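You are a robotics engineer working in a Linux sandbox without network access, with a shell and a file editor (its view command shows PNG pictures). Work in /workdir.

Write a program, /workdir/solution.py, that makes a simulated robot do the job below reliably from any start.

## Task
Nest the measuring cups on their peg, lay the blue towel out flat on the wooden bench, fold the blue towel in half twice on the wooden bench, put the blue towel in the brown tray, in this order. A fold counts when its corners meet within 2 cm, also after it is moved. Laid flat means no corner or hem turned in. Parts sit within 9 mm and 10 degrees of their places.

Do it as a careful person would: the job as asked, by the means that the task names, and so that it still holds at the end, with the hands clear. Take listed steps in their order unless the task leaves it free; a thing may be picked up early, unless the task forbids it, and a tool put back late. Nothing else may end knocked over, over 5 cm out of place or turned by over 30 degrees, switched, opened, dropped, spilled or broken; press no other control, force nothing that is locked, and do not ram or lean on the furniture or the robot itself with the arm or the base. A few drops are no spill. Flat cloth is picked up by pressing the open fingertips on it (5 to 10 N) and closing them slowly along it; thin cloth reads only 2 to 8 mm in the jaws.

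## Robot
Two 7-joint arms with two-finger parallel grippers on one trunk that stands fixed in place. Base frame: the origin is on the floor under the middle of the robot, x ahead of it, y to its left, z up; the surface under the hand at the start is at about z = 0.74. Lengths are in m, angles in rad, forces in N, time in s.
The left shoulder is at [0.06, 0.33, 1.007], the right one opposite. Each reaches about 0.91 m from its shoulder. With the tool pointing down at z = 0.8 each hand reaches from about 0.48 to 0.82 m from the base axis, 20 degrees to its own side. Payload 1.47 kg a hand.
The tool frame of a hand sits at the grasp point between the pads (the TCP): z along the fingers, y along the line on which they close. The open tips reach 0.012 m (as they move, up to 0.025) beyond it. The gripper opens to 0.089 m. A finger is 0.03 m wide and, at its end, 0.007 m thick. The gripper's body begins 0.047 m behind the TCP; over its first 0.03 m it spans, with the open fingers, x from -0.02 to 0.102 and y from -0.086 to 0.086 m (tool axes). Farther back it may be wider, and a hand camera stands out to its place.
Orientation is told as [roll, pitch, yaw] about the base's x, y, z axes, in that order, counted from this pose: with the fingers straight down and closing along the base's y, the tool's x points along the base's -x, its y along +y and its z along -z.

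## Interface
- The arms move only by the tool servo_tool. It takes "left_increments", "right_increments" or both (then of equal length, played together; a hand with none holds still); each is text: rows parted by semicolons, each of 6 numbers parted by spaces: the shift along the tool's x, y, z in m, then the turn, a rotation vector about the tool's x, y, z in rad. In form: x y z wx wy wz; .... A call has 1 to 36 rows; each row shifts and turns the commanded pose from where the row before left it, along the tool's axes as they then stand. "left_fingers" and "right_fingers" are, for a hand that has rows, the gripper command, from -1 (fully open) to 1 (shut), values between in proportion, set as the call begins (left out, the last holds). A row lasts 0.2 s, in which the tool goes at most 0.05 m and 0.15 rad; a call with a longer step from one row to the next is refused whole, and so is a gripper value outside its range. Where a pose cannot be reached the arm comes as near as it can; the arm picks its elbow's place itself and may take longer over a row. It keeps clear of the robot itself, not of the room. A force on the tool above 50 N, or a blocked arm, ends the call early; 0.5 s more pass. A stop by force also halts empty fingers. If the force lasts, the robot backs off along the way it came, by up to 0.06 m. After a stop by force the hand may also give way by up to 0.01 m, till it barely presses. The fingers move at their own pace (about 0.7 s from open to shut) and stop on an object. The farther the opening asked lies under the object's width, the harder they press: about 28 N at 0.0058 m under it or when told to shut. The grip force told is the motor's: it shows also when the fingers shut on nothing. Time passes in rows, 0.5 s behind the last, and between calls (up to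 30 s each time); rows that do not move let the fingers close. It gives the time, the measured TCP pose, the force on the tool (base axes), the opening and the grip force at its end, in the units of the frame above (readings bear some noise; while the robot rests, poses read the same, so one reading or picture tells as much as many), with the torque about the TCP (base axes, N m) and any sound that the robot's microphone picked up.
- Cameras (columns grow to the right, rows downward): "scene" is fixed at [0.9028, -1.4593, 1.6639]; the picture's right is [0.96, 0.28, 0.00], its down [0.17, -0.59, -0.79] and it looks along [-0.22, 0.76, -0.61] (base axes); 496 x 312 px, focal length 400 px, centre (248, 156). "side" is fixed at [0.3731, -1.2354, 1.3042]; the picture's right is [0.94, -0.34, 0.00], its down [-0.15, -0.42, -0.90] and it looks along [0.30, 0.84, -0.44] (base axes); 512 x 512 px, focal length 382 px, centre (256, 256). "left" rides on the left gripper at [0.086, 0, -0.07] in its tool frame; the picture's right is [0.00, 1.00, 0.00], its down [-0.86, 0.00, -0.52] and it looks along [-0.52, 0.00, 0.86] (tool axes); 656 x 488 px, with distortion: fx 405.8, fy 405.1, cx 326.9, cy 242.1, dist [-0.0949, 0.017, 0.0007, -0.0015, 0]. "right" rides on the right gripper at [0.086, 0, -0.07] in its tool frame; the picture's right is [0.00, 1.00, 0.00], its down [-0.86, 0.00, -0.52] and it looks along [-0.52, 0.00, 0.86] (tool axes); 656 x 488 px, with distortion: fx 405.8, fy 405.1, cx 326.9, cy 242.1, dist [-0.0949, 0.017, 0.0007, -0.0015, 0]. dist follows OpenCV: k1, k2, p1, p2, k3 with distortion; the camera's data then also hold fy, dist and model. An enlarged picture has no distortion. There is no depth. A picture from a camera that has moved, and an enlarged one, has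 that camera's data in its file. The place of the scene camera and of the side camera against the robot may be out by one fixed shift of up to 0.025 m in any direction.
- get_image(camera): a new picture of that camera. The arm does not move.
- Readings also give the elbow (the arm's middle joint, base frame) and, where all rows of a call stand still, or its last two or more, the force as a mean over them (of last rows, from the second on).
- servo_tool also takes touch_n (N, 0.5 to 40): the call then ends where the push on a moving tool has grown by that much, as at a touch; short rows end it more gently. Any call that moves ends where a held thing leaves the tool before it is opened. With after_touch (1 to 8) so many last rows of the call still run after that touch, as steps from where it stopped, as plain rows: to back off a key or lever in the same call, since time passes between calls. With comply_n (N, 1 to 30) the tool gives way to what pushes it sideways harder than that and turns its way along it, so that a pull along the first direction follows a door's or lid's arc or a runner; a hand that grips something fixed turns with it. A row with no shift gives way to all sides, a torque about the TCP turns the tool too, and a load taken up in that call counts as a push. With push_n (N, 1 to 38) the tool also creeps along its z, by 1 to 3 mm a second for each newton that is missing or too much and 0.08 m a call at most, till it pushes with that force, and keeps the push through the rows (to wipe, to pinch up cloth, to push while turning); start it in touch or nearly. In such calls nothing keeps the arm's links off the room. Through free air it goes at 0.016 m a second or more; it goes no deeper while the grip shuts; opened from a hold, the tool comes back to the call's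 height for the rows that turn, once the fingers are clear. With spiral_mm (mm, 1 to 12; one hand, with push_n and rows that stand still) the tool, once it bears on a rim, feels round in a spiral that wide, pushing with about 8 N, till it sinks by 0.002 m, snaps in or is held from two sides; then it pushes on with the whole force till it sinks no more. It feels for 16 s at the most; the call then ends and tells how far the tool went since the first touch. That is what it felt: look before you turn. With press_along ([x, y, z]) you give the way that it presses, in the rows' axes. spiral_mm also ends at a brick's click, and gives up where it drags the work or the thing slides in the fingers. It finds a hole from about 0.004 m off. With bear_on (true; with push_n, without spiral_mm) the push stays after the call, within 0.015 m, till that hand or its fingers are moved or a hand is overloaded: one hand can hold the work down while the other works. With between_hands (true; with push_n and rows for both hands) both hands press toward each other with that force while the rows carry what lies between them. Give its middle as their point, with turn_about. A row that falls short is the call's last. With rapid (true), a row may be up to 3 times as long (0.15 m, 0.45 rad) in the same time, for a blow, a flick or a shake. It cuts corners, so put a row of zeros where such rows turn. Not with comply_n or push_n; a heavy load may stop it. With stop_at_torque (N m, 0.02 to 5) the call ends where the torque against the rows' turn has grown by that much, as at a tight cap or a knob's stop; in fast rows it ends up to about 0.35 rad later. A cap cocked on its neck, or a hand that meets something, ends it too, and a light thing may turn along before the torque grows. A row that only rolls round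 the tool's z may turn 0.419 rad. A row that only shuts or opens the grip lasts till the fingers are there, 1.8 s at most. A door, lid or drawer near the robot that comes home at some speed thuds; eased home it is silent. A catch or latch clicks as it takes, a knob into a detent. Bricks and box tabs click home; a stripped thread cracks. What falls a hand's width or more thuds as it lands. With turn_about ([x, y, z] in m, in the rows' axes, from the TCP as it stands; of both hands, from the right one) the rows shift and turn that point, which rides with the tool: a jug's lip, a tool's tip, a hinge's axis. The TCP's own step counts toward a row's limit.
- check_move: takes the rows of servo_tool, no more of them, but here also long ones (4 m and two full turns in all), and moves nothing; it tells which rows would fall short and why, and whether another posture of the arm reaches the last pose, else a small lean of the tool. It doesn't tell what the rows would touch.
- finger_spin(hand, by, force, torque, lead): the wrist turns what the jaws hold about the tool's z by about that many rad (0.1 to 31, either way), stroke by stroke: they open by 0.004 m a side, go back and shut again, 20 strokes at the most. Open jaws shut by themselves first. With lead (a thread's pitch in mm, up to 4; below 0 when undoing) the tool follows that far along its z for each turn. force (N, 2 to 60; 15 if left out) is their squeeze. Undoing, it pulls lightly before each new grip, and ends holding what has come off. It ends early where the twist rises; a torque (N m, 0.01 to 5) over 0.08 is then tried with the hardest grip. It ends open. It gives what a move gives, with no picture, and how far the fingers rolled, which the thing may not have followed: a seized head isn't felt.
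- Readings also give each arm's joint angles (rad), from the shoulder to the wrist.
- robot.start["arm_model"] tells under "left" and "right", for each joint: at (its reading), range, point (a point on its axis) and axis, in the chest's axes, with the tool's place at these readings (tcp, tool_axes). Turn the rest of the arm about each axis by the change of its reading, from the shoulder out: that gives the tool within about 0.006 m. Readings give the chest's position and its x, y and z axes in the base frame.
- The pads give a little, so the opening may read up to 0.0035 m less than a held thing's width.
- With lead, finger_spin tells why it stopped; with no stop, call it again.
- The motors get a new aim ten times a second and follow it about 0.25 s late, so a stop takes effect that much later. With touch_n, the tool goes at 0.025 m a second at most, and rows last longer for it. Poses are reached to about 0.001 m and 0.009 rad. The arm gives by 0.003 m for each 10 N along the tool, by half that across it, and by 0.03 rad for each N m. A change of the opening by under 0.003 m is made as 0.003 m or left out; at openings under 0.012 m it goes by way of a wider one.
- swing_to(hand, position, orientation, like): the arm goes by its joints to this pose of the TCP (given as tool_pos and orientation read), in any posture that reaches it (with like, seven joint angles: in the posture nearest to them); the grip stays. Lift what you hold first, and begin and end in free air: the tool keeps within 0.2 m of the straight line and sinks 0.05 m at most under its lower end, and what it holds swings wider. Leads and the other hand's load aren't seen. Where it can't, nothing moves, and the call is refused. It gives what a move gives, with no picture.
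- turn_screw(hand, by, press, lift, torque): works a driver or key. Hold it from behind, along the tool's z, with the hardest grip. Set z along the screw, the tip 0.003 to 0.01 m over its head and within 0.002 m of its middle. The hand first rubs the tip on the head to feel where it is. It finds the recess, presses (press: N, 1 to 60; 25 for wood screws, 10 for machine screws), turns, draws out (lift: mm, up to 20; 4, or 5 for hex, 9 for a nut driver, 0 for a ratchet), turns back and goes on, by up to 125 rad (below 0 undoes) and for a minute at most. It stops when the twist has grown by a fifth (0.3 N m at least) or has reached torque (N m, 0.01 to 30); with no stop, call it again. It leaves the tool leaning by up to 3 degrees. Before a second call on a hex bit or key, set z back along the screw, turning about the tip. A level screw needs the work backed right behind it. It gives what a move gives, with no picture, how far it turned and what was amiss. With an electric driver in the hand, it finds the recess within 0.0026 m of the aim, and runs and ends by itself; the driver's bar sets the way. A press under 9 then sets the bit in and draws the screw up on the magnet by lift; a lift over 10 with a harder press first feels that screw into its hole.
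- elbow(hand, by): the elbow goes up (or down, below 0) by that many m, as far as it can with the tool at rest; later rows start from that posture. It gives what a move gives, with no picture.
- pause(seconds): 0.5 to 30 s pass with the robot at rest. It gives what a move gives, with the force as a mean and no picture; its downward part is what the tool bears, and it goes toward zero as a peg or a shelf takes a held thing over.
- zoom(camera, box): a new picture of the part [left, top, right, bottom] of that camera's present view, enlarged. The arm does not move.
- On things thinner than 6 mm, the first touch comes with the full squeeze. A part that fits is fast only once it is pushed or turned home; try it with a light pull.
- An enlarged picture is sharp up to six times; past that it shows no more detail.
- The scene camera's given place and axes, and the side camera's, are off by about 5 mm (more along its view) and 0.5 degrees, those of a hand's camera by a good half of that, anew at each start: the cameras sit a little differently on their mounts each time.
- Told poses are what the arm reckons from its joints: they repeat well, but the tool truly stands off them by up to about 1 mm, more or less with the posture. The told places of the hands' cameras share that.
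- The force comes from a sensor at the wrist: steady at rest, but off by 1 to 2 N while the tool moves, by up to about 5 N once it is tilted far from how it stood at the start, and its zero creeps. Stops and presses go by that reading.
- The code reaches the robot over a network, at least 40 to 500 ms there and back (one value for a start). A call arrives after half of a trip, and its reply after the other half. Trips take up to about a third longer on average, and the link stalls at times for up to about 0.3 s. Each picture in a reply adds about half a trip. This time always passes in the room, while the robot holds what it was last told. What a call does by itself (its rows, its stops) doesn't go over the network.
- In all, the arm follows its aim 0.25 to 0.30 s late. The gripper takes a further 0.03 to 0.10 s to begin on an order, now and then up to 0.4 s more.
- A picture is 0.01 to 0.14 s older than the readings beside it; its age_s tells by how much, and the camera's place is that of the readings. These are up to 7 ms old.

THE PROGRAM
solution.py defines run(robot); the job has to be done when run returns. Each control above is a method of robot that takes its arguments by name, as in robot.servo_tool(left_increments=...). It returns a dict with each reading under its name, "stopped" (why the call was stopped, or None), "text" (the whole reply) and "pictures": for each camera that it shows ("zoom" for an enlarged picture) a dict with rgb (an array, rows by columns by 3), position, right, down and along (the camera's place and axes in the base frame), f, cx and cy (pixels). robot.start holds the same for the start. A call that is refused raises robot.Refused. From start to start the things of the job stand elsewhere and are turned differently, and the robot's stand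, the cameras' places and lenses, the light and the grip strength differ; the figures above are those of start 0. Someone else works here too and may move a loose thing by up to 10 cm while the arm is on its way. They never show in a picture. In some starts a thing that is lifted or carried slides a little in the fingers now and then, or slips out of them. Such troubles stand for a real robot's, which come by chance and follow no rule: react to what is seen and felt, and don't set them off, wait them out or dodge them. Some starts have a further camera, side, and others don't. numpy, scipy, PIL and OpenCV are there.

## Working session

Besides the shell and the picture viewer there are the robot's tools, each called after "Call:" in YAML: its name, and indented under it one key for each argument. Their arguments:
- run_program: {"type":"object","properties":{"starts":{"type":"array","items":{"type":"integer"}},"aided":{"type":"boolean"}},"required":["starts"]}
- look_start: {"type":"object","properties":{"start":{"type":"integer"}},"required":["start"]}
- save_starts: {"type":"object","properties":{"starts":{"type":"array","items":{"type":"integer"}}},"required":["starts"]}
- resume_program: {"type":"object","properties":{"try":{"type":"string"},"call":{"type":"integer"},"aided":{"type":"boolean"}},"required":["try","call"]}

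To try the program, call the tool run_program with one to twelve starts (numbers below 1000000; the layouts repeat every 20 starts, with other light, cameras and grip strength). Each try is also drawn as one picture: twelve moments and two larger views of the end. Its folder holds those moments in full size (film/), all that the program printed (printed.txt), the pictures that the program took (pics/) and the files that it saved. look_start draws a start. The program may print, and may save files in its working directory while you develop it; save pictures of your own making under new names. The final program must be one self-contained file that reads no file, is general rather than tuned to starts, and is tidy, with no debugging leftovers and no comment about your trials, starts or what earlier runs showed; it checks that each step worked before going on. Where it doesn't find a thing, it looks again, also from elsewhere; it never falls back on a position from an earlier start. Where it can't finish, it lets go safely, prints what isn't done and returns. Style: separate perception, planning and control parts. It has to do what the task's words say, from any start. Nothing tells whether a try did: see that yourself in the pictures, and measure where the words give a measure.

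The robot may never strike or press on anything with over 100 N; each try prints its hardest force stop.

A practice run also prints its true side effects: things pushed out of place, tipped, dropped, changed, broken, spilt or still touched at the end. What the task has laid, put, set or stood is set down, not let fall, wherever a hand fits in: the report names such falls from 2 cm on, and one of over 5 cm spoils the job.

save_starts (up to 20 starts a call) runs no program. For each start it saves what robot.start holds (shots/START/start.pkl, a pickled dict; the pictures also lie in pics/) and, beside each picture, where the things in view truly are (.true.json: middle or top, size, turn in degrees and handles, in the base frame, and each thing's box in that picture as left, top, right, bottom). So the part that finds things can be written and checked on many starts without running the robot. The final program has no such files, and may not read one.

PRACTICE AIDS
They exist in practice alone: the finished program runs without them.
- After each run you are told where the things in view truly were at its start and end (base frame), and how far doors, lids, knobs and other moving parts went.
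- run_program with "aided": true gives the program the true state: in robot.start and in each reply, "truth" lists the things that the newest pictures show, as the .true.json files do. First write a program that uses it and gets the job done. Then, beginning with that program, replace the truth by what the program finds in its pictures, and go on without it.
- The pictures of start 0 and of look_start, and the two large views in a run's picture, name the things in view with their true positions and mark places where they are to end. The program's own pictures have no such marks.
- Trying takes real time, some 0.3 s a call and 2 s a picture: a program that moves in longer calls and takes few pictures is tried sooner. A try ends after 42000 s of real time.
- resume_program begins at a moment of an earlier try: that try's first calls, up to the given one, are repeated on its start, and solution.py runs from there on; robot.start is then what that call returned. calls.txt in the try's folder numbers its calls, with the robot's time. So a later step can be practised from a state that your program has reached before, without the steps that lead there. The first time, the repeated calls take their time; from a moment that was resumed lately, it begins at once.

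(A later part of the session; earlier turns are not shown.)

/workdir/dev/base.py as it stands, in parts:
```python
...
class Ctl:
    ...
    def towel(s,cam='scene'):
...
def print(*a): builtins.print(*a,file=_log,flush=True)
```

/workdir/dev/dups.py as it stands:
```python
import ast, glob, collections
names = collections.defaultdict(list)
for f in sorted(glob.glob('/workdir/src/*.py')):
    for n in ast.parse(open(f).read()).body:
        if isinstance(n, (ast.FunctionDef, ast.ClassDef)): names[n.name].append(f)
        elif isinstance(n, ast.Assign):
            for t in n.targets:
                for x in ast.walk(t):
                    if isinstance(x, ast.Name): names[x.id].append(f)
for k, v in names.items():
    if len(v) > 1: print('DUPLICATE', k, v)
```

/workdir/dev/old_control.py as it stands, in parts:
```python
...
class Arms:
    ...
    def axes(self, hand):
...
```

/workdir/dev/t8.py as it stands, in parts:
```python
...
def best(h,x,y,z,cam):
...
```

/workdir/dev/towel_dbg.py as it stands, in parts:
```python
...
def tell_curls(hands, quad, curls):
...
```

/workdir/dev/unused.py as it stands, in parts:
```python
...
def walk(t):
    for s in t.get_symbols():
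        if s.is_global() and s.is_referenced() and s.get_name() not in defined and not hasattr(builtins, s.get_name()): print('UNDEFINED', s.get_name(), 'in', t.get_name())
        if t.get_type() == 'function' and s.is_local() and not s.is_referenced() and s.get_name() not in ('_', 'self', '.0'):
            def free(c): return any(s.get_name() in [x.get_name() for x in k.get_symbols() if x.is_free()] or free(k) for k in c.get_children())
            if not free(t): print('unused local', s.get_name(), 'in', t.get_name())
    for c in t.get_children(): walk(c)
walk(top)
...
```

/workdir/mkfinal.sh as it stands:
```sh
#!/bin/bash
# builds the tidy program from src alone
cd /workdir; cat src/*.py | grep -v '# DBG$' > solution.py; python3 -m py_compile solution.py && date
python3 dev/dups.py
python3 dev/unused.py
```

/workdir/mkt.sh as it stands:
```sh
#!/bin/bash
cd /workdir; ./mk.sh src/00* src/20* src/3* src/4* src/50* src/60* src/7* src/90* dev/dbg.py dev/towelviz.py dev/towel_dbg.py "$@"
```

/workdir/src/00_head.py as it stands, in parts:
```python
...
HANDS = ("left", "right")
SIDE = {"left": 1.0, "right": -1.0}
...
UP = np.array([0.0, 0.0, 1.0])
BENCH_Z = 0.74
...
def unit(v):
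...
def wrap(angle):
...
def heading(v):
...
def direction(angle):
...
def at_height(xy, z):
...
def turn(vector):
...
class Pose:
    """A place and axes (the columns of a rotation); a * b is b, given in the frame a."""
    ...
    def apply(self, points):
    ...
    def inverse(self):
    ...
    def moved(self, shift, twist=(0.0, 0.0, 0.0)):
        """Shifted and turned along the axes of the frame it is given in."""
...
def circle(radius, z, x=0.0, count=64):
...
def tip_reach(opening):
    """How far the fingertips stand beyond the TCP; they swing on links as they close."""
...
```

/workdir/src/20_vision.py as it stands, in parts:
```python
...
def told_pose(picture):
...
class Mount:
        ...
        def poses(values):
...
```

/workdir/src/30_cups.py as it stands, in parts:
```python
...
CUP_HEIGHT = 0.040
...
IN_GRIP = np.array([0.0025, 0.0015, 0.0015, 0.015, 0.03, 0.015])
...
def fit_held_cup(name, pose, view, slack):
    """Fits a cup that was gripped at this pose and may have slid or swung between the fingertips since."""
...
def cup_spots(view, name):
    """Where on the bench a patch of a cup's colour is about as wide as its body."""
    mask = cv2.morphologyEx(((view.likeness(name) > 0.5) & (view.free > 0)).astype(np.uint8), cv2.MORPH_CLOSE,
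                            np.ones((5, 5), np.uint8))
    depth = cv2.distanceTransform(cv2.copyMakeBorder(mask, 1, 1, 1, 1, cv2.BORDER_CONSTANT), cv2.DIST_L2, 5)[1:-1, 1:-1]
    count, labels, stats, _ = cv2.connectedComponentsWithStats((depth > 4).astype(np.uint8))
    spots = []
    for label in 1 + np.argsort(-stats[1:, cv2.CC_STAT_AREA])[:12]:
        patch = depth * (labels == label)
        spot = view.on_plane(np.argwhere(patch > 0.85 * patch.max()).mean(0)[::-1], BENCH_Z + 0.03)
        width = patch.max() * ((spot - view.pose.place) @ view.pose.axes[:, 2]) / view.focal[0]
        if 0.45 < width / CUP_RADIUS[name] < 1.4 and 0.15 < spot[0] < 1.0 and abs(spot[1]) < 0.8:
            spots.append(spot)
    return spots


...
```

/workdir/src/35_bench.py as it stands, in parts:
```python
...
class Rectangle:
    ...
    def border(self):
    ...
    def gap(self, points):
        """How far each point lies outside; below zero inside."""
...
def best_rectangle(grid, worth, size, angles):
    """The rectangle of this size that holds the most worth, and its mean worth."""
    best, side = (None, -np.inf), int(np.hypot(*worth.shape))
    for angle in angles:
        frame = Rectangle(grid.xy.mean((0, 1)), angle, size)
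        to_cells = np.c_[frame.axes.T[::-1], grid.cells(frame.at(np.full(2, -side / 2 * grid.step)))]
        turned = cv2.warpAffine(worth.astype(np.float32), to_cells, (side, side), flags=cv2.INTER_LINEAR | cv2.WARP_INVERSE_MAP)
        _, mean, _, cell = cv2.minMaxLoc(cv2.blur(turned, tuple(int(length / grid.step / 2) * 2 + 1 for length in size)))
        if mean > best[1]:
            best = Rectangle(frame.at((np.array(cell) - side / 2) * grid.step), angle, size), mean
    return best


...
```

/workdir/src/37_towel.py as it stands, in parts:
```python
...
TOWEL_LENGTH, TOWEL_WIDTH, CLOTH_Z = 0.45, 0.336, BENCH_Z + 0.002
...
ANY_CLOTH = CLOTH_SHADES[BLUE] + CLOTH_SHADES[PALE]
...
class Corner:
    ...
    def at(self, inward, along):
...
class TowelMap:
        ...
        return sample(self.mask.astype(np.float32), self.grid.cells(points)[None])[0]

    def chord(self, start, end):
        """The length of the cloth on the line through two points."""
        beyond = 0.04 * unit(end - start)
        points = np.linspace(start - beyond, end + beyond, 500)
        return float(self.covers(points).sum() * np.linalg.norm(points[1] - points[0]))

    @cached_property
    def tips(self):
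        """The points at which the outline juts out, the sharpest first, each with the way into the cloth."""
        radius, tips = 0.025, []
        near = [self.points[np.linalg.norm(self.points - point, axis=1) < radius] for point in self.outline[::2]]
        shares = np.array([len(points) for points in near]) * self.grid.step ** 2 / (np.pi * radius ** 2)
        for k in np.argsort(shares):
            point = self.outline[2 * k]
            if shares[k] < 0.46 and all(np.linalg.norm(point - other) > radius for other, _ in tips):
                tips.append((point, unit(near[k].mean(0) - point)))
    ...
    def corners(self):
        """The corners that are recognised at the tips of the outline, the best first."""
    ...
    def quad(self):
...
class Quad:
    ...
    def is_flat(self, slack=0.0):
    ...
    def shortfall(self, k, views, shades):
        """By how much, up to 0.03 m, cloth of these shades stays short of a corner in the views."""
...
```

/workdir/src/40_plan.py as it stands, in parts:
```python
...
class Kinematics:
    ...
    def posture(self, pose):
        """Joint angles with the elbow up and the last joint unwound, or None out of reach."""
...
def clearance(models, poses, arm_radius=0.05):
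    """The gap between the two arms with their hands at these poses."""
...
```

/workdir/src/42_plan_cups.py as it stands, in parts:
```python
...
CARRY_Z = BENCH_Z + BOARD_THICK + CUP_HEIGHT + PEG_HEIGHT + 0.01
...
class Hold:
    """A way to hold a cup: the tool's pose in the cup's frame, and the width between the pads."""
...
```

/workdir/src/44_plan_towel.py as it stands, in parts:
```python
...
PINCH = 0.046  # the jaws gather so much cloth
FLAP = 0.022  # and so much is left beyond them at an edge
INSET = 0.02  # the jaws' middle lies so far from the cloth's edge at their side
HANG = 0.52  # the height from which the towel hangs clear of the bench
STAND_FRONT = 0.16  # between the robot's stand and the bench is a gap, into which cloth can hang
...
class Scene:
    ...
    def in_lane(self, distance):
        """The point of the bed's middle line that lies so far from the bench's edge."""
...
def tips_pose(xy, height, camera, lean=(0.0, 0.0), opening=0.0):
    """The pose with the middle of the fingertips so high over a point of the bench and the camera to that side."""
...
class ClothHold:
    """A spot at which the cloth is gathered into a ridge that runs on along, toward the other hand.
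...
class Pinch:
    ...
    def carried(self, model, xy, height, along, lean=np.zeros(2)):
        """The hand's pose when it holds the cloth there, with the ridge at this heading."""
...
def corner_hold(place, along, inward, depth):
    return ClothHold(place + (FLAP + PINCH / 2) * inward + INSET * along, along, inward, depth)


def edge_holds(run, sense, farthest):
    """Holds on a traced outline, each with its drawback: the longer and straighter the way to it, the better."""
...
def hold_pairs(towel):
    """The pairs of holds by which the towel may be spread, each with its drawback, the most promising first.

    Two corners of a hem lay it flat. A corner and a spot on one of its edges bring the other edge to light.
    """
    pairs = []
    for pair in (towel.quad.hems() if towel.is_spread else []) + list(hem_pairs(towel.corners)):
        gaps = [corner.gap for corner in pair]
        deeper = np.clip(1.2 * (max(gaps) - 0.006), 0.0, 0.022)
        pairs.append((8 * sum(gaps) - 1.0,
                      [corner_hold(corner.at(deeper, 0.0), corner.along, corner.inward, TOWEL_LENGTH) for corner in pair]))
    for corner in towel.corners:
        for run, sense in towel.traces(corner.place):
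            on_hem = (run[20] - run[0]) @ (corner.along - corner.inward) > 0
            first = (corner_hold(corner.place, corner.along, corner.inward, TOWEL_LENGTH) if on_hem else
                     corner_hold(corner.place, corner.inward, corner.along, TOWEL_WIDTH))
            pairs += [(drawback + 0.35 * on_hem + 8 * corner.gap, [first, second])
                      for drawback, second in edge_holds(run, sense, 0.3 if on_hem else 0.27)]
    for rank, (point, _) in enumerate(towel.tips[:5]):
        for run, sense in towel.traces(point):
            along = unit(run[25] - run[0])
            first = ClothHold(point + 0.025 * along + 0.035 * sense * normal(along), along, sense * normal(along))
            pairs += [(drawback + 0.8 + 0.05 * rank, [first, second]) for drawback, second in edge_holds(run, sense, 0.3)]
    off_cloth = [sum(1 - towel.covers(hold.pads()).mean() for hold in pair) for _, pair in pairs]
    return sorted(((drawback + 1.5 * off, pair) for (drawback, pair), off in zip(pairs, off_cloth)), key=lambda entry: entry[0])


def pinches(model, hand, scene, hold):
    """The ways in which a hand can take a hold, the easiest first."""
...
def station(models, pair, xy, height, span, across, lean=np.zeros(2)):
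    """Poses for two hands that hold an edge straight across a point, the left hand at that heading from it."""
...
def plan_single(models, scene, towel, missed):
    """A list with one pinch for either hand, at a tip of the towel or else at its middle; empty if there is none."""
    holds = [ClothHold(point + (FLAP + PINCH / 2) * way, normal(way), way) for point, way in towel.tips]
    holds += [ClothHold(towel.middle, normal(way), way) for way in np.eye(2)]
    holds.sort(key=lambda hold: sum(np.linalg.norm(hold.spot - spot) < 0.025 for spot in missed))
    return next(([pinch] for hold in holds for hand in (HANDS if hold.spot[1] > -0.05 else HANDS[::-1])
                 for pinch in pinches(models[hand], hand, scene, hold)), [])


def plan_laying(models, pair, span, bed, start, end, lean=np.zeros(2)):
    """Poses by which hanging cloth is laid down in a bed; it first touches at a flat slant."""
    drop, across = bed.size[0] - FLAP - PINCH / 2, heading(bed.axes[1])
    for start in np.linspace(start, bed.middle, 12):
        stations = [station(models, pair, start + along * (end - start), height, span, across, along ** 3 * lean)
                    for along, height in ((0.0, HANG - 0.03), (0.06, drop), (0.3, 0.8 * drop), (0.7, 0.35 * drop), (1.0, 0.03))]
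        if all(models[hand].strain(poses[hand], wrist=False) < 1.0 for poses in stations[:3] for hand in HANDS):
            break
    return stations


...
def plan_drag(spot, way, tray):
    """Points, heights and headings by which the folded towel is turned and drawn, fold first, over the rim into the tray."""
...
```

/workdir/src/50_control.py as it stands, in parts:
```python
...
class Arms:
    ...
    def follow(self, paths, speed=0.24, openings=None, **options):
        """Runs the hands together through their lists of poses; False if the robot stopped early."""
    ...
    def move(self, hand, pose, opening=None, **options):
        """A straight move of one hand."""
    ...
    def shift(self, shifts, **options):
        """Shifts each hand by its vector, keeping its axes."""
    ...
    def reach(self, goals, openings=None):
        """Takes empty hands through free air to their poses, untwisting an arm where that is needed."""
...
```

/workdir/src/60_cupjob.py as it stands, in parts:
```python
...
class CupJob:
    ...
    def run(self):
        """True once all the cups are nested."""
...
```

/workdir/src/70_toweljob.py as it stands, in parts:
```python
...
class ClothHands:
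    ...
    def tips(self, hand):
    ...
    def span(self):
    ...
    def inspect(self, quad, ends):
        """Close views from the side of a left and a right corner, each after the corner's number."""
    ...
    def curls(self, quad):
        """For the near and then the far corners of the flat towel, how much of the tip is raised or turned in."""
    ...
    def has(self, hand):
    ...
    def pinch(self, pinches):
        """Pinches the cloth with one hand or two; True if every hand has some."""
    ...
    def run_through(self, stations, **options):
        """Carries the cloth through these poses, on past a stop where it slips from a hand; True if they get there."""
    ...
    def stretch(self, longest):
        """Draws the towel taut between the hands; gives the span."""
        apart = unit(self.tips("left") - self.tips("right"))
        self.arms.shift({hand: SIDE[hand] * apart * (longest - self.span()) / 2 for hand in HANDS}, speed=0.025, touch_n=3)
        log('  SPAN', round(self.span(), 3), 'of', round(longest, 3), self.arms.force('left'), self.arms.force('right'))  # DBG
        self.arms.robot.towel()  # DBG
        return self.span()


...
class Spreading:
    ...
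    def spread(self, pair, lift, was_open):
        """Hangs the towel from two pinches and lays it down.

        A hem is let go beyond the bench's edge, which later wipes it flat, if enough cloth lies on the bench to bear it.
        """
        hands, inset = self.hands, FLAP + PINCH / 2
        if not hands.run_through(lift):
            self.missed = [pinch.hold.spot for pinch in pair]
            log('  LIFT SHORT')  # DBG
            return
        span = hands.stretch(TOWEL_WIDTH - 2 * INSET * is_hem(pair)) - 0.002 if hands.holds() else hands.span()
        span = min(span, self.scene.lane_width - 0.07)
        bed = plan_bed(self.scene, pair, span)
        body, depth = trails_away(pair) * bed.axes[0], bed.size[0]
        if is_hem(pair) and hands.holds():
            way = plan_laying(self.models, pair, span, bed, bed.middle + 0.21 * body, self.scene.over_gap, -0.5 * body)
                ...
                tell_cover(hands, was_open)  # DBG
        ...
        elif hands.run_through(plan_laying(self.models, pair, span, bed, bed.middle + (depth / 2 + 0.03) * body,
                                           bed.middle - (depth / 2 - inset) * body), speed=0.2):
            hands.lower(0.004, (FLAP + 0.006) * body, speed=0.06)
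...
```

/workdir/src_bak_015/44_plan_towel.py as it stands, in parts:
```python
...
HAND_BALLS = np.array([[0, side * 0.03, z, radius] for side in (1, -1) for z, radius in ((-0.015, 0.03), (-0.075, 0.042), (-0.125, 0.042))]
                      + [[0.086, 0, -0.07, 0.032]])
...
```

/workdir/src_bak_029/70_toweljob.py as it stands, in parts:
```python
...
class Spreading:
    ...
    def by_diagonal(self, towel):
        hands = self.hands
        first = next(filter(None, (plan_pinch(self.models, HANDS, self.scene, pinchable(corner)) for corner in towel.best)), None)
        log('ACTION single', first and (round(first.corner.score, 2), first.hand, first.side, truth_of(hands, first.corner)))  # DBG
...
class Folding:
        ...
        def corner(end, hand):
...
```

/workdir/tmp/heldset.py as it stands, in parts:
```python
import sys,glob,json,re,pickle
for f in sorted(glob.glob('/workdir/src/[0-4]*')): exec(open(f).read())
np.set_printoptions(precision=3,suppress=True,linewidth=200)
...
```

```bash
cd /workdir && python3 - <<'EOF'
p='dev/unused.py'; s=open(p).read()
a=s.index("        if t.get_type() == 'function'"); b=s.index("    for c in t.get_children(): walk(c)")
s=s[:a]+s[b:]
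s+='''for f in ast.walk(tree):
    if isinstance(f, ast.FunctionDef):
        L = {n.id for n in ast.walk(f) if isinstance(n, ast.Name) and isinstance(n.ctx, ast.Load)}
        S = {n.id for n in ast.walk(f) if isinstance(n, ast.Name) and isinstance(n.ctx, ast.Store)} | {a.arg for a in f.args.args}
        for x in S - L - {'_', 'self'}: print('unused local', x, 'in', f.name)
'''
open(p,'w').write(s)
EOF
./mkfinal.sh; for f in src/*.py; do awk -v f=$f 'length>120 && !/# DBG$/ {print f":"FNR": "length": "$0}' $f; done
```

```text
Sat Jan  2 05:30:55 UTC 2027
2549 lines; over 130 wide: 7 over 120: 45
unused local count in cup_spots
src/20_vision.py:220: 124:         points = np.mean([(told_pose(picture).inverse() * tool).apply(points) for picture, tool in zip(pictures, tools)], 0)
src/30_cups.py:214: 121:         poses = [Pose(spot, turn([0, 0, yaw]) @ rest) * Pose([0, 0, CUP_HEIGHT / 2]) for yaw in np.arange(0, 6.28, 0.07)]
src/35_bench.py:66: 128:         turned = cv2.warpAffine(worth.astype(np.float32), to_cells, (side, side), flags=cv2.INTER_LINEAR | cv2.WARP_INVERSE_MAP)
src/35_bench.py:67: 121:         _, mean, _, cell = cv2.minMaxLoc(cv2.blur(turned, tuple(int(length / grid.step / 2) * 2 + 1 for length in size)))
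src/37_towel.py:62: 128:             self.middle, self.share = self.points.mean(0), len(self.points) * self.grid.step ** 2 / (TOWEL_LENGTH * TOWEL_WIDTH)
src/37_towel.py:173: 121:         self.lengths = [towel.chord(*ends) for ends in np.linspace(self.corners[[0, 1]], self.corners[[3, 2]], 12)[1:-1]]
src/37_towel.py:201: 122:         """How widely the lower of two layers shows at the side of a near corner: its blue stripes lie under pale ones."""
src/37_towel.py:204: 129:         points = corner + np.arange(0.006, 0.11, 0.001)[:, None, None] * along + np.arange(-0.008, 0.024, step)[:, None] * inward
src/37_towel.py:206: 121:         pale_on_top = cv2.erode((blue[:, -12:].mean(1, keepdims=True) < 0.3).astype(np.uint8), np.ones((7, 1), np.uint8))
src/37_towel.py:210: 123:         return abs(self.sides[3] - TOWEL_WIDTH) < 0.06 and min(self.sides[[0, 2]]) > 0.27 and max(self.gaps[[0, 3]]) < 0.06
src/40_plan.py:84: 127:         for natural in filter(lambda found: found is not None, (self.posture(along(share)) for share in np.linspace(0, 1, 5))):
src/40_plan.py:114: 126:         return np.r_[np.c_[arm, np.full(len(arm), arm_radius)], np.c_[poses[hand].apply(HAND_BALLS[:, :3]), HAND_BALLS[:, 3]]]
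src/40_plan.py:138: 129:     return best[1] if best[0] > min(0.005, clearance(models, now) - 0.003, clearance(models, {**now, **goals}) - 0.015) else None
src/42_plan_cups.py:87: 128:                 yield Hold(Pose(tips - tip_reach(width) * axes[:, 2], axes), width), abs(abs(slant) - 0.75) + 60 * (0.01 - past)
src/44_plan_towel.py:21: 126:         self.beside = np.concatenate([board.border()] + [(part[::3, None] + circle(0.015, 0.0, count=4)).reshape(-1, 3)[:, :2]
src/44_plan_towel.py:140: 122:             yield 12 * max(bend - 0.008, 0.0) - distance, ClothHold(run[end] + (FLAP + PINCH / 2) * inward, along, inward)
src/44_plan_towel.py:153: 123:                       [corner_hold(corner.at(deeper, 0.0), corner.along, corner.inward, TOWEL_LENGTH) for corner in pair]))
src/44_plan_towel.py:165: 122:             pairs += [(drawback + 0.8 + 0.05 * rank, [first, second]) for drawback, second in edge_holds(run, sense, 0.3)]
src/44_plan_towel.py:167: 128:     return sorted(((drawback + 1.5 * off, pair) for (drawback, pair), off in zip(pairs, off_cloth)), key=lambda entry: entry[0])
src/44_plan_towel.py:211: 121:     """Poses by which two pinches are lifted and brought across the lane with no twist in the edge; None if too tight."""
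src/44_plan_towel.py:223: 124:             stations[-1][pinch.hand] = pinch.carried(models[pinch.hand], middle + share * (goal - middle) + side * line / 2,
src/44_plan_towel.py:236: 127:             for pair in product(pinches(models["left"], "left", scene, left), pinches(models["right"], "right", scene, right)):
src/44_plan_towel.py:282: 128:                     for along, height in ((0.0, HANG - 0.03), (0.06, drop), (0.3, 0.8 * drop), (0.7, 0.35 * drop), (1.0, 0.03))]
src/44_plan_towel.py:289: 121:     """For each hand, the pose in which it presses its corner of the far or the near hem, and how it draws it from there.
src/44_plan_towel.py:327: 125:             stations((start, 0.095, 0.0, 0.45), (scene.in_lane(0.0), 0.05, 0.0, 0.45), (scene.in_lane(0.05), 0.04, 0.0, 0.4),
src/44_plan_towel.py:328: 131:                      (scene.in_lane(end - 0.03), 0.03, scene.bed.angle, 0.35), (scene.in_lane(end), 0.014, scene.bed.angle, 0.35)))
src/44_plan_towel.py:332: 125:     """Points, heights and headings by which the folded towel is turned and drawn, fold first, over the rim into the tray."""
src/44_plan_towel.py:338: 142:     points = np.hstack([(1 - t) ** 3, 3 * t * (1 - t) ** 2, 3 * t * t * (1 - t), t ** 3]) @ [start, start + 0.3 * lead, end - 1.6 * lead, end]
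src/50_control.py:139: 123:         self.tool_in_camera = {hand: told_pose(arms.state["pictures"][hand]).inverse() * arms.pose(hand) for hand in HANDS}
src/50_control.py:171: 122:         """Looks from over one place after the other till find makes out its thing in the views; None if it never does."""
src/60_cupjob.py:121: 125:         """Finds how the cup now lies in the fingers and gives the view with that cup hidden; None if it is not held well."""
src/60_cupjob.py:126: 123:         cup = max((fit_held_cup(name, pose, view, IN_GRIP) for pose in (first, last)), key=lambda fit: min(fit.share, 0.7))
src/60_cupjob.py:186: 153:         if not self.arms.reach({self.HAND: Pose(at_height(before.place, max(before.place[2], CARRY_Z + 0.03)), before.axes)}, {self.HAND: hold.opening}):
src/70_toweljob.py:47: 123:         curls = [quad.shortfall(k, [view], ANY_CLOTH) for ends in ((1, 2), (0, 3)) for k, view in self.inspect(quad, ends)]
src/70_toweljob.py:106: 138:         return self.arms.shift({hand: at_height(shift, min(BENCH_Z + height - self.tips(hand)[2], 0.0)) for hand in self.held}, **options)
src/70_toweljob.py:140: 123:         self.arms.shift({hand: SIDE[hand] * apart * (longest - self.span()) / 2 for hand in HANDS}, speed=0.025, touch_n=3)
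src/70_toweljob.py:163: 139:         return (not self.hems and towel.is_spread and towel.quad.is_flat(min(slack, 0.01)) and self.scene.tray.gap(towel.outline).min() > 0
src/70_toweljob.py:193: 125:         self.missed = [] if taken else self.missed + [pinch.hold.spot for pinch in pinches if not self.hands.has(pinch.hand)]
src/70_toweljob.py:214: 121:         A hem is let go beyond the bench's edge, which later wipes it flat, if enough cloth lies on the bench to bear it.
src/70_toweljob.py:243: 130:             arms.follow({hand: [pose.moved(0.03 * UP - 0.035 * out), pose.moved(0.007 * UP - 0.035 * out), pose.moved(0.007 * UP)]
src/70_toweljob.py:286: 133:         pair = self.pair(quad.middles[[3, 1]][::top] + [0.0, 0.0015 * top], (0.013, 0.03)[::top], (-top, top), (PINCH, 0.085)[::top])
src/70_toweljob.py:310: 127:         self.arms.move(pinch.hand, tips_pose(pinch.hold.spot, height, pinch.side * pinch.hold.along), pinch.opening, speed=0.1)
src/70_toweljob.py:318: 123:         """Lifts the pinched towel and lays it doubled, so long, from a start on, its ends so far from the bench's edge."""
src/70_toweljob.py:348: 137:                 hands.run_through([{"right": pinch.carried(self.models["right"], xy, height, angle + np.pi / 2, -0.3 * direction(angle))}
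src/70_toweljob.py:432: 126:         for place in [target, self.scene.bed.middle, self.scene.tray.middle, (0.7, self.scene.lane), (0.35, self.scene.lane)]:
```

```bash
cd /workdir && cp -r src src_pre_tidy && cat > tmp/tidy1.py <<'EOF'
def rep(p, *pairs):
    p = '/workdir/src/' + p; s = open(p).read()
    for a, b in pairs:
        assert s.count(a) == 1, (p, a, s.count(a))
        s = s.replace(a, b)
    open(p, 'w').write(s)

rep('20_vision.py',
('''        points = np.mean([(told_pose(picture).inverse() * tool).apply(points) for picture, tool in zip(pictures, tools)], 0)
''', '''        points = np.mean([(told_pose(picture).inverse() * tool).apply(points)
                          for picture, tool in zip(pictures, tools)], 0)
'''))
rep('30_cups.py',
('''        poses = [Pose(spot, turn([0, 0, yaw]) @ rest) * Pose([0, 0, CUP_HEIGHT / 2]) for yaw in np.arange(0, 6.28, 0.07)]
''', '''        poses = [Pose(spot, turn(yaw * UP) @ rest) * Pose(CUP_HEIGHT / 2 * UP) for yaw in np.arange(0, 6.28, 0.07)]
'''),
('count, labels, stats, _ = cv2.connectedComponentsWithStats', '_, labels, stats, _ = cv2.connectedComponentsWithStats'))
rep('35_bench.py',
('''    best, side = (None, -np.inf), int(np.hypot(*worth.shape))
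''', '''    best, side = (None, -np.inf), int(np.hypot(*worth.shape))
    window = tuple(int(length / grid.step / 2) * 2 + 1 for length in size)
'''),
('''        turned = cv2.warpAffine(worth.astype(np.float32), to_cells, (side, side), flags=cv2.INTER_LINEAR | cv2.WARP_INVERSE_MAP)
        _, mean, _, cell = cv2.minMaxLoc(cv2.blur(turned, tuple(int(length / grid.step / 2) * 2 + 1 for length in size)))
''', '''        turned = cv2.warpAffine(worth.astype(np.float32), to_cells, (side, side),
                                flags=cv2.INTER_LINEAR | cv2.WARP_INVERSE_MAP)
        _, mean, _, cell = cv2.minMaxLoc(cv2.blur(turned, window))
'''))
rep('37_towel.py',
('''            self.middle, self.share = self.points.mean(0), len(self.points) * self.grid.step ** 2 / (TOWEL_LENGTH * TOWEL_WIDTH)
''', '''            self.middle = self.points.mean(0)
            self.share = len(self.points) * self.grid.step ** 2 / (TOWEL_LENGTH * TOWEL_WIDTH)
'''),
('''        self.lengths = [towel.chord(*ends) for ends in np.linspace(self.corners[[0, 1]], self.corners[[3, 2]], 12)[1:-1]]
        self.widths = [towel.chord(*ends) for ends in np.linspace(self.corners[[0, 3]], self.corners[[1, 2]], 12)[1:-1]]
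''', '''        self.lengths, self.widths = ([towel.chord(*ends) for ends in np.linspace(*self.corners[sides], 12)[1:-1]]
                                     for sides in np.array([[[0, 1], [3, 2]], [[0, 3], [1, 2]]]))
'''),
('''"""How widely the lower of two layers shows at the side of a near corner: its blue stripes lie under pale ones."""''',
 '''"""How widely the lower of two layers shows beside a near corner: its blue stripes lie under pale ones."""'''),
('''        points = corner + np.arange(0.006, 0.11, 0.001)[:, None, None] * along + np.arange(-0.008, 0.024, step)[:, None] * inward
''', '''        across = np.arange(-0.008, 0.024, step)[:, None] * inward
        points = corner + np.arange(0.006, 0.11, 0.001)[:, None, None] * along + across
'''),
('''        pale_on_top = cv2.erode((blue[:, -12:].mean(1, keepdims=True) < 0.3).astype(np.uint8), np.ones((7, 1), np.uint8))
''', '''        pale_on_top = (blue[:, -12:].mean(1, keepdims=True) < 0.3).astype(np.uint8)
        pale_on_top = cv2.erode(pale_on_top, np.ones((7, 1), np.uint8))
'''),
('''        return abs(self.sides[3] - TOWEL_WIDTH) < 0.06 and min(self.sides[[0, 2]]) > 0.27 and max(self.gaps[[0, 3]]) < 0.06
''', '''        return (abs(self.sides[3] - TOWEL_WIDTH) < 0.06 and min(self.sides[[0, 2]]) > 0.27
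                and max(self.gaps[[0, 3]]) < 0.06)
'''))
rep('40_plan.py',
('''        for natural in filter(lambda found: found is not None, (self.posture(along(share)) for share in np.linspace(0, 1, 5))):
            wrist += wrap(natural[6] - wrist)
''', '''        for natural in (self.posture(along(share)) for share in np.linspace(0, 1, 5)):
            if natural is not None:
                wrist += wrap(natural[6] - wrist)
'''),
('''        return np.r_[np.c_[arm, np.full(len(arm), arm_radius)], np.c_[poses[hand].apply(HAND_BALLS[:, :3]), HAND_BALLS[:, 3]]]
''', '''        return np.r_[np.c_[arm, np.full(len(arm), arm_radius)],
                     np.c_[poses[hand].apply(HAND_BALLS[:, :3]), HAND_BALLS[:, 3]]]
'''),
('''    return best[1] if best[0] > min(0.005, clearance(models, now) - 0.003, clearance(models, {**now, **goals}) - 0.015) else None
''', '''    needed = min(0.005, clearance(models, now) - 0.003, clearance(models, {**now, **goals}) - 0.015)
    return best[1] if best[0] > needed else None
'''))
rep('42_plan_cups.py',
('''                yield Hold(Pose(tips - tip_reach(width) * axes[:, 2], axes), width), abs(abs(slant) - 0.75) + 60 * (0.01 - past)
''', '''                yield (Hold(Pose(tips - tip_reach(width) * axes[:, 2], axes), width),
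                       abs(abs(slant) - 0.75) + 60 * (0.01 - past))
'''))
rep('44_plan_towel.py',
('''        self.beside = np.concatenate([board.border()] + [(part[::3, None] + circle(0.015, 0.0, count=4)).reshape(-1, 3)[:, :2]
                                                         for part in self.parts])
''', '''        round_cups = [(part[::3, None] + circle(0.015, 0.0, count=4)).reshape(-1, 3)[:, :2] for part in self.parts]
        self.beside = np.concatenate([board.border()] + round_cups)
'''),
('''            yield 12 * max(bend - 0.008, 0.0) - distance, ClothHold(run[end] + (FLAP + PINCH / 2) * inward, along, inward)
''', '''            yield 12 * max(bend - 0.008, 0.0) - distance, ClothHold(run[end] + DEPTH * inward, along, inward)
'''),
('''        pairs.append((8 * sum(gaps) - 1.0,
                      [corner_hold(corner.at(deeper, 0.0), corner.along, corner.inward, TOWEL_LENGTH) for corner in pair]))
''', '''        holds = [corner_hold(corner.at(deeper, 0.0), corner.along, corner.inward, TOWEL_LENGTH) for corner in pair]
        pairs.append((8 * sum(gaps) - 1.0, holds))
'''),
('''            pairs += [(drawback + 0.8 + 0.05 * rank, [first, second]) for drawback, second in edge_holds(run, sense, 0.3)]
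''', '''            pairs += [(drawback + 0.8 + 0.05 * rank, [first, second])
                      for drawback, second in edge_holds(run, sense, 0.3)]
'''),
('''    return sorted(((drawback + 1.5 * off, pair) for (drawback, pair), off in zip(pairs, off_cloth)), key=lambda entry: entry[0])
''', '''    return sorted(((drawback + 1.5 * off, pair) for (drawback, pair), off in zip(pairs, off_cloth)),
                  key=lambda entry: entry[0])
'''),
('''"""Poses by which two pinches are lifted and brought across the lane with no twist in the edge; None if too tight."""''',
 '''"""Poses that lift two pinches and bring them across the lane with no twist in the edge; None if too tight."""'''),
('''            stations[-1][pinch.hand] = pinch.carried(models[pinch.hand], middle + share * (goal - middle) + side * line / 2,
                                                     rise * HANG, along)
''', '''            xy = middle + share * (goal - middle) + side * line / 2
            stations[-1][pinch.hand] = pinch.carried(models[pinch.hand], xy, rise * HANG, along)
'''),
('''            for pair in product(pinches(models["left"], "left", scene, left), pinches(models["right"], "right", scene, right)):
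''', '''            for pair in product(*(pinches(models[hand], hand, scene, hold) for hand, hold in zip(HANDS, (left, right)))):
'''.replace('''            for pair in product(*(pinches(models[hand], hand, scene, hold) for hand, hold in zip(HANDS, (left, right)))):
''', '''            options = [pinches(models[hand], hand, scene, hold) for hand, hold in zip(HANDS, (left, right))]
            for pair in product(*options):
''')),
('''    for start in np.linspace(start, bed.middle, 12):
        stations = [station(models, pair, start + along * (end - start), height, span, across, along ** 3 * lean)
                    for along, height in ((0.0, HANG - 0.03), (0.06, drop), (0.3, 0.8 * drop), (0.7, 0.35 * drop), (1.0, 0.03))]
''', '''    profile = (0.0, HANG - 0.03), (0.06, drop), (0.3, 0.8 * drop), (0.7, 0.35 * drop), (1.0, 0.03)
    for first in np.linspace(start, bed.middle, 12):
        stations = [station(models, pair, first + along * (end - first), height, span, across, along ** 3 * lean)
                    for along, height in profile]
'''),
('''"""For each hand, the pose in which it presses its corner of the far or the near hem, and how it draws it from there.''',
 '''"""For each hand, the pose in which it presses its corner of the far or near hem, and how it draws it from there.'''),
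('''            stations((start, 0.095, 0.0, 0.45), (scene.in_lane(0.0), 0.05, 0.0, 0.45), (scene.in_lane(0.05), 0.04, 0.0, 0.4),
                     (scene.in_lane(end - 0.03), 0.03, scene.bed.angle, 0.35), (scene.in_lane(end), 0.014, scene.bed.angle, 0.35)))
''', '''            stations((start, 0.095, 0.0, 0.45),
                     (scene.in_lane(0.0), 0.05, 0.0, 0.45),
                     (scene.in_lane(0.05), 0.04, 0.0, 0.4),
                     (scene.in_lane(end - 0.03), 0.03, scene.bed.angle, 0.35),
                     (scene.in_lane(end), 0.014, scene.bed.angle, 0.35)))
'''),
('''"""Points, heights and headings by which the folded towel is turned and drawn, fold first, over the rim into the tray."""''',
 '''"""Points, heights and headings that turn the folded towel and draw it, fold first, over the rim into the tray."""'''),
('''    points = np.hstack([(1 - t) ** 3, 3 * t * (1 - t) ** 2, 3 * t * t * (1 - t), t ** 3]) @ [start, start + 0.3 * lead, end - 1.6 * lead, end]
    path += [(point, 0.0, heading(into)) for point in points]
''', '''    curve = np.hstack([(1 - t) ** 3, 3 * t * (1 - t) ** 2, 3 * t * t * (1 - t), t ** 3])
    path += [(point, 0.0, heading(into)) for point in curve @ [start, start + 0.3 * lead, end - 1.6 * lead, end]]
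'''),
('''INSET = 0.02  # the jaws' middle lies so far from the cloth's edge at their side
''', '''DEPTH = FLAP + PINCH / 2  # so the jaws' middle lies so far from that edge
INSET = 0.02  # and so far from the edge at their side
'''),
('place + (FLAP + PINCH / 2) * inward', 'place + DEPTH * inward'),
('point + (FLAP + PINCH / 2) * way', 'point + DEPTH * way'),
('bed.size[0] - FLAP - PINCH / 2', 'bed.size[0] - DEPTH'),
)
rep('50_control.py',
('''        self.tool_in_camera = {hand: told_pose(arms.state["pictures"][hand]).inverse() * arms.pose(hand) for hand in HANDS}
''', '''        pictures = arms.state["pictures"]
        self.tool_in_camera = {hand: told_pose(pictures[hand]).inverse() * arms.pose(hand) for hand in HANDS}
'''),
('''"""Looks from over one place after the other till find makes out its thing in the views; None if it never does."""''',
 '''"""Looks from over one place after the other till find makes out its thing in the views; else None."""'''))
rep('60_cupjob.py',
('''"""Finds how the cup now lies in the fingers and gives the view with that cup hidden; None if it is not held well."""''',
 '''"""Finds how the cup now lies in the fingers and gives the view with it hidden; None if it is not held well."""'''),
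('''        cup = max((fit_held_cup(name, pose, view, IN_GRIP) for pose in (first, last)), key=lambda fit: min(fit.share, 0.7))
''', '''        fits = [fit_held_cup(name, pose, view, IN_GRIP) for pose in (first, last)]
        cup = max(fits, key=lambda fit: min(fit.share, 0.7))
'''),
('''        if not self.arms.reach({self.HAND: Pose(at_height(before.place, max(before.place[2], CARRY_Z + 0.03)), before.axes)}, {self.HAND: hold.opening}):
''', '''        above = before.moved(max(CARRY_Z + 0.03 - before.place[2], 0.0) * UP)
        if not self.arms.reach({self.HAND: above}, {self.HAND: hold.opening}):
'''))
rep('70_toweljob.py',
('''        curls = [quad.shortfall(k, [view], ANY_CLOTH) for ends in ((1, 2), (0, 3)) for k, view in self.inspect(quad, ends)]
        tell_curls(self, quad, curls)  # DBG
        return curls
''', '''        views = self.inspect(quad, (1, 2)) + self.inspect(quad, (0, 3))
        tell_curls(self, quad, [quad.shortfall(k, [view], ANY_CLOTH) for k, view in views])  # DBG
        return [quad.shortfall(k, [view], ANY_CLOTH) for k, view in views]
'''),
('''        return self.arms.shift({hand: at_height(shift, min(BENCH_Z + height - self.tips(hand)[2], 0.0)) for hand in self.held}, **options)
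''', '''        drops = {hand: max(self.tips(hand)[2] - BENCH_Z - height, 0.0) for hand in self.held}
        self.arms.shift({hand: at_height(shift, -drop) for hand, drop in drops.items()}, **options)
'''),
('''        apart = unit(self.tips("left") - self.tips("right"))
        self.arms.shift({hand: SIDE[hand] * apart * (longest - self.span()) / 2 for hand in HANDS}, speed=0.025, touch_n=3)
''', '''        apart = unit(self.tips("left") - self.tips("right")) * (longest - self.span())
        self.arms.shift({hand: SIDE[hand] * apart / 2 for hand in HANDS}, speed=0.025, touch_n=3)
'''),
('''        return (not self.hems and towel.is_spread and towel.quad.is_flat(min(slack, 0.01)) and self.scene.tray.gap(towel.outline).min() > 0
                and max(self.hands.curls(towel.quad)) < 0.015 + slack)
''', '''        return (not self.hems and towel.is_spread and towel.quad.is_flat(min(slack, 0.01))
                and self.scene.tray.gap(towel.outline).min() > 0 and max(self.hands.curls(towel.quad)) < 0.015 + slack)
'''),
('''        self.missed = [] if taken else self.missed + [pinch.hold.spot for pinch in pinches if not self.hands.has(pinch.hand)]
''', '''        empty = [pinch.hold.spot for pinch in pinches if not self.hands.has(pinch.hand)]
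        self.missed = [] if taken else self.missed + empty
'''),
('''A hem is let go beyond the bench's edge, which later wipes it flat, if enough cloth lies on the bench to bear it.''',
 '''A hem is let go beyond the bench's edge, which later wipes it flat, if enough lies on the bench to bear it.'''),
('''        hands, inset = self.hands, FLAP + PINCH / 2
''', '''        hands = self.hands
'''),
('(depth / 2 - inset) * body', '(depth / 2 - DEPTH) * body'),
('''            arms.follow({hand: [pose.moved(0.03 * UP - 0.035 * out), pose.moved(0.007 * UP - 0.035 * out), pose.moved(0.007 * UP)]
                         for hand, (pose, out, _) in moves.items()}, speed=0.1)
''', '''            stroke = (0.03, 0.035), (0.007, 0.035), (0.007, 0.0)
            arms.follow({hand: [pose.moved(height * UP - short * out) for height, short in stroke]
                         for hand, (pose, out, _) in moves.items()}, speed=0.1)
'''),
('''        pair = self.pair(quad.middles[[3, 1]][::top] + [0.0, 0.0015 * top], (0.013, 0.03)[::top], (-top, top), (PINCH, 0.085)[::top])
''', '''        ends = quad.middles[[3, 1]] + [0.0, 0.0015 * top]
        pair = self.pair(ends[::top], (0.013, 0.03)[::top], (-top, top), (PINCH, 0.085)[::top])
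'''),
('''        self.arms.move(pinch.hand, tips_pose(pinch.hold.spot, height, pinch.side * pinch.hold.along), pinch.opening, speed=0.1)
''', '''        pose = tips_pose(pinch.hold.spot, height, pinch.side * pinch.hold.along)
        self.arms.move(pinch.hand, pose, pinch.opening, speed=0.1)
'''),
('''"""Lifts the pinched towel and lays it doubled, so long, from a start on, its ends so far from the bench's edge."""''',
 '''"""Lifts the pinched towel and lays it doubled, so long, from a start on, its tail so far up the bench."""'''),
('''                hands.run_through([{"right": pinch.carried(self.models["right"], xy, height, angle + np.pi / 2, -0.3 * direction(angle))}
                                   for xy, height, angle in plan_drag(hands.tips("right")[:2], way, tray)], speed=0.08)
''', '''                poses = [pinch.carried(self.models["right"], xy, height, angle + np.pi / 2, -0.3 * direction(angle))
                         for xy, height, angle in plan_drag(hands.tips("right")[:2], way, tray)]
                hands.run_through([{"right": pose} for pose in poses], speed=0.08)
'''),
('''        for place in [target, self.scene.bed.middle, self.scene.tray.middle, (0.7, self.scene.lane), (0.35, self.scene.lane)]:
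''', '''        scene = self.scene
        for place in (target, scene.bed.middle, scene.tray.middle, (0.7, scene.lane), (0.35, scene.lane)):
'''))
EOF
python3 tmp/tidy1.py && ./mkfinal.sh; for f in src/*.py; do awk -v f=$f 'length>120 && !/# DBG$/ {print f":"FNR": "length": "$0}' $f; done; grep -n "FLAP" src/*.py; grep -n "\.lower(" src/*.py
```

```text
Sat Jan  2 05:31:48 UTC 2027
2578 lines; over 130 wide: 0 over 120: 0
src/44_plan_towel.py:7:FLAP = 0.022  # and so much is left beyond them at an edge
src/44_plan_towel.py:8:DEPTH = FLAP + PINCH / 2  # so the jaws' middle lies so far from that edge
src/70_toweljob.py:235:            hands.lower(0.004, (FLAP + 0.006) * body, speed=0.06)
src/70_toweljob.py:237:            self.arms.shift({hand: at_height(-(FLAP + 0.012) * body, 0.0) for hand in HANDS}, speed=0.06, push_n=6)
src/70_toweljob.py:113:                self.lower(0.11)
src/70_toweljob.py:114:                self.lower(0.02, touch_n=4)
src/70_toweljob.py:235:            hands.lower(0.004, (FLAP + 0.006) * body, speed=0.06)
```

```bash
cd /workdir && python3 - <<'EOF'
p='src/37_towel.py'; s=open(p).read()
a='''        self.lengths, self.widths = ([towel.chord(*ends) for ends in np.linspace(*self.corners[sides], 12)[1:-1]]
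                                     for sides in np.array([[[0, 1], [3, 2]], [[0, 3], [1, 2]]]))
'''
b='''        self.lengths = towel.chords(self.corners[[0, 1]], self.corners[[3, 2]])
        self.widths = towel.chords(self.corners[[0, 3]], self.corners[[1, 2]])
'''
assert a in s; s=s.replace(a,b)
a='''    @cached_property
    def tips(self):'''
b='''    def chords(self, first, last):
        """The chords on ten lines that lie evenly between two others, each given by two points."""
        return [self.chord(*ends) for ends in np.linspace(first, last, 12)[1:-1]]

    @cached_property
    def tips(self):'''
assert a in s; s=s.replace(a,b)
open(p,'w').write(s)
EOF
./mkt.sh dev/empty.py && python3 dev/fake.py -1 | tail -3; ./mkfinal.sh && python3 dev/fake.py 1 | tail -3
```

```text
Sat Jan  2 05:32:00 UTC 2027
The job is done.
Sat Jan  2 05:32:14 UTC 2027
2582 lines; over 130 wide: 0 over 120: 0
The job is done.
```

```bash
cd /workdir && rm -rf src_bak_047 && cp -r src src_bak_047 && cp solution.py src_bak_047/solution_047.txt
```

```text
(no output)
```

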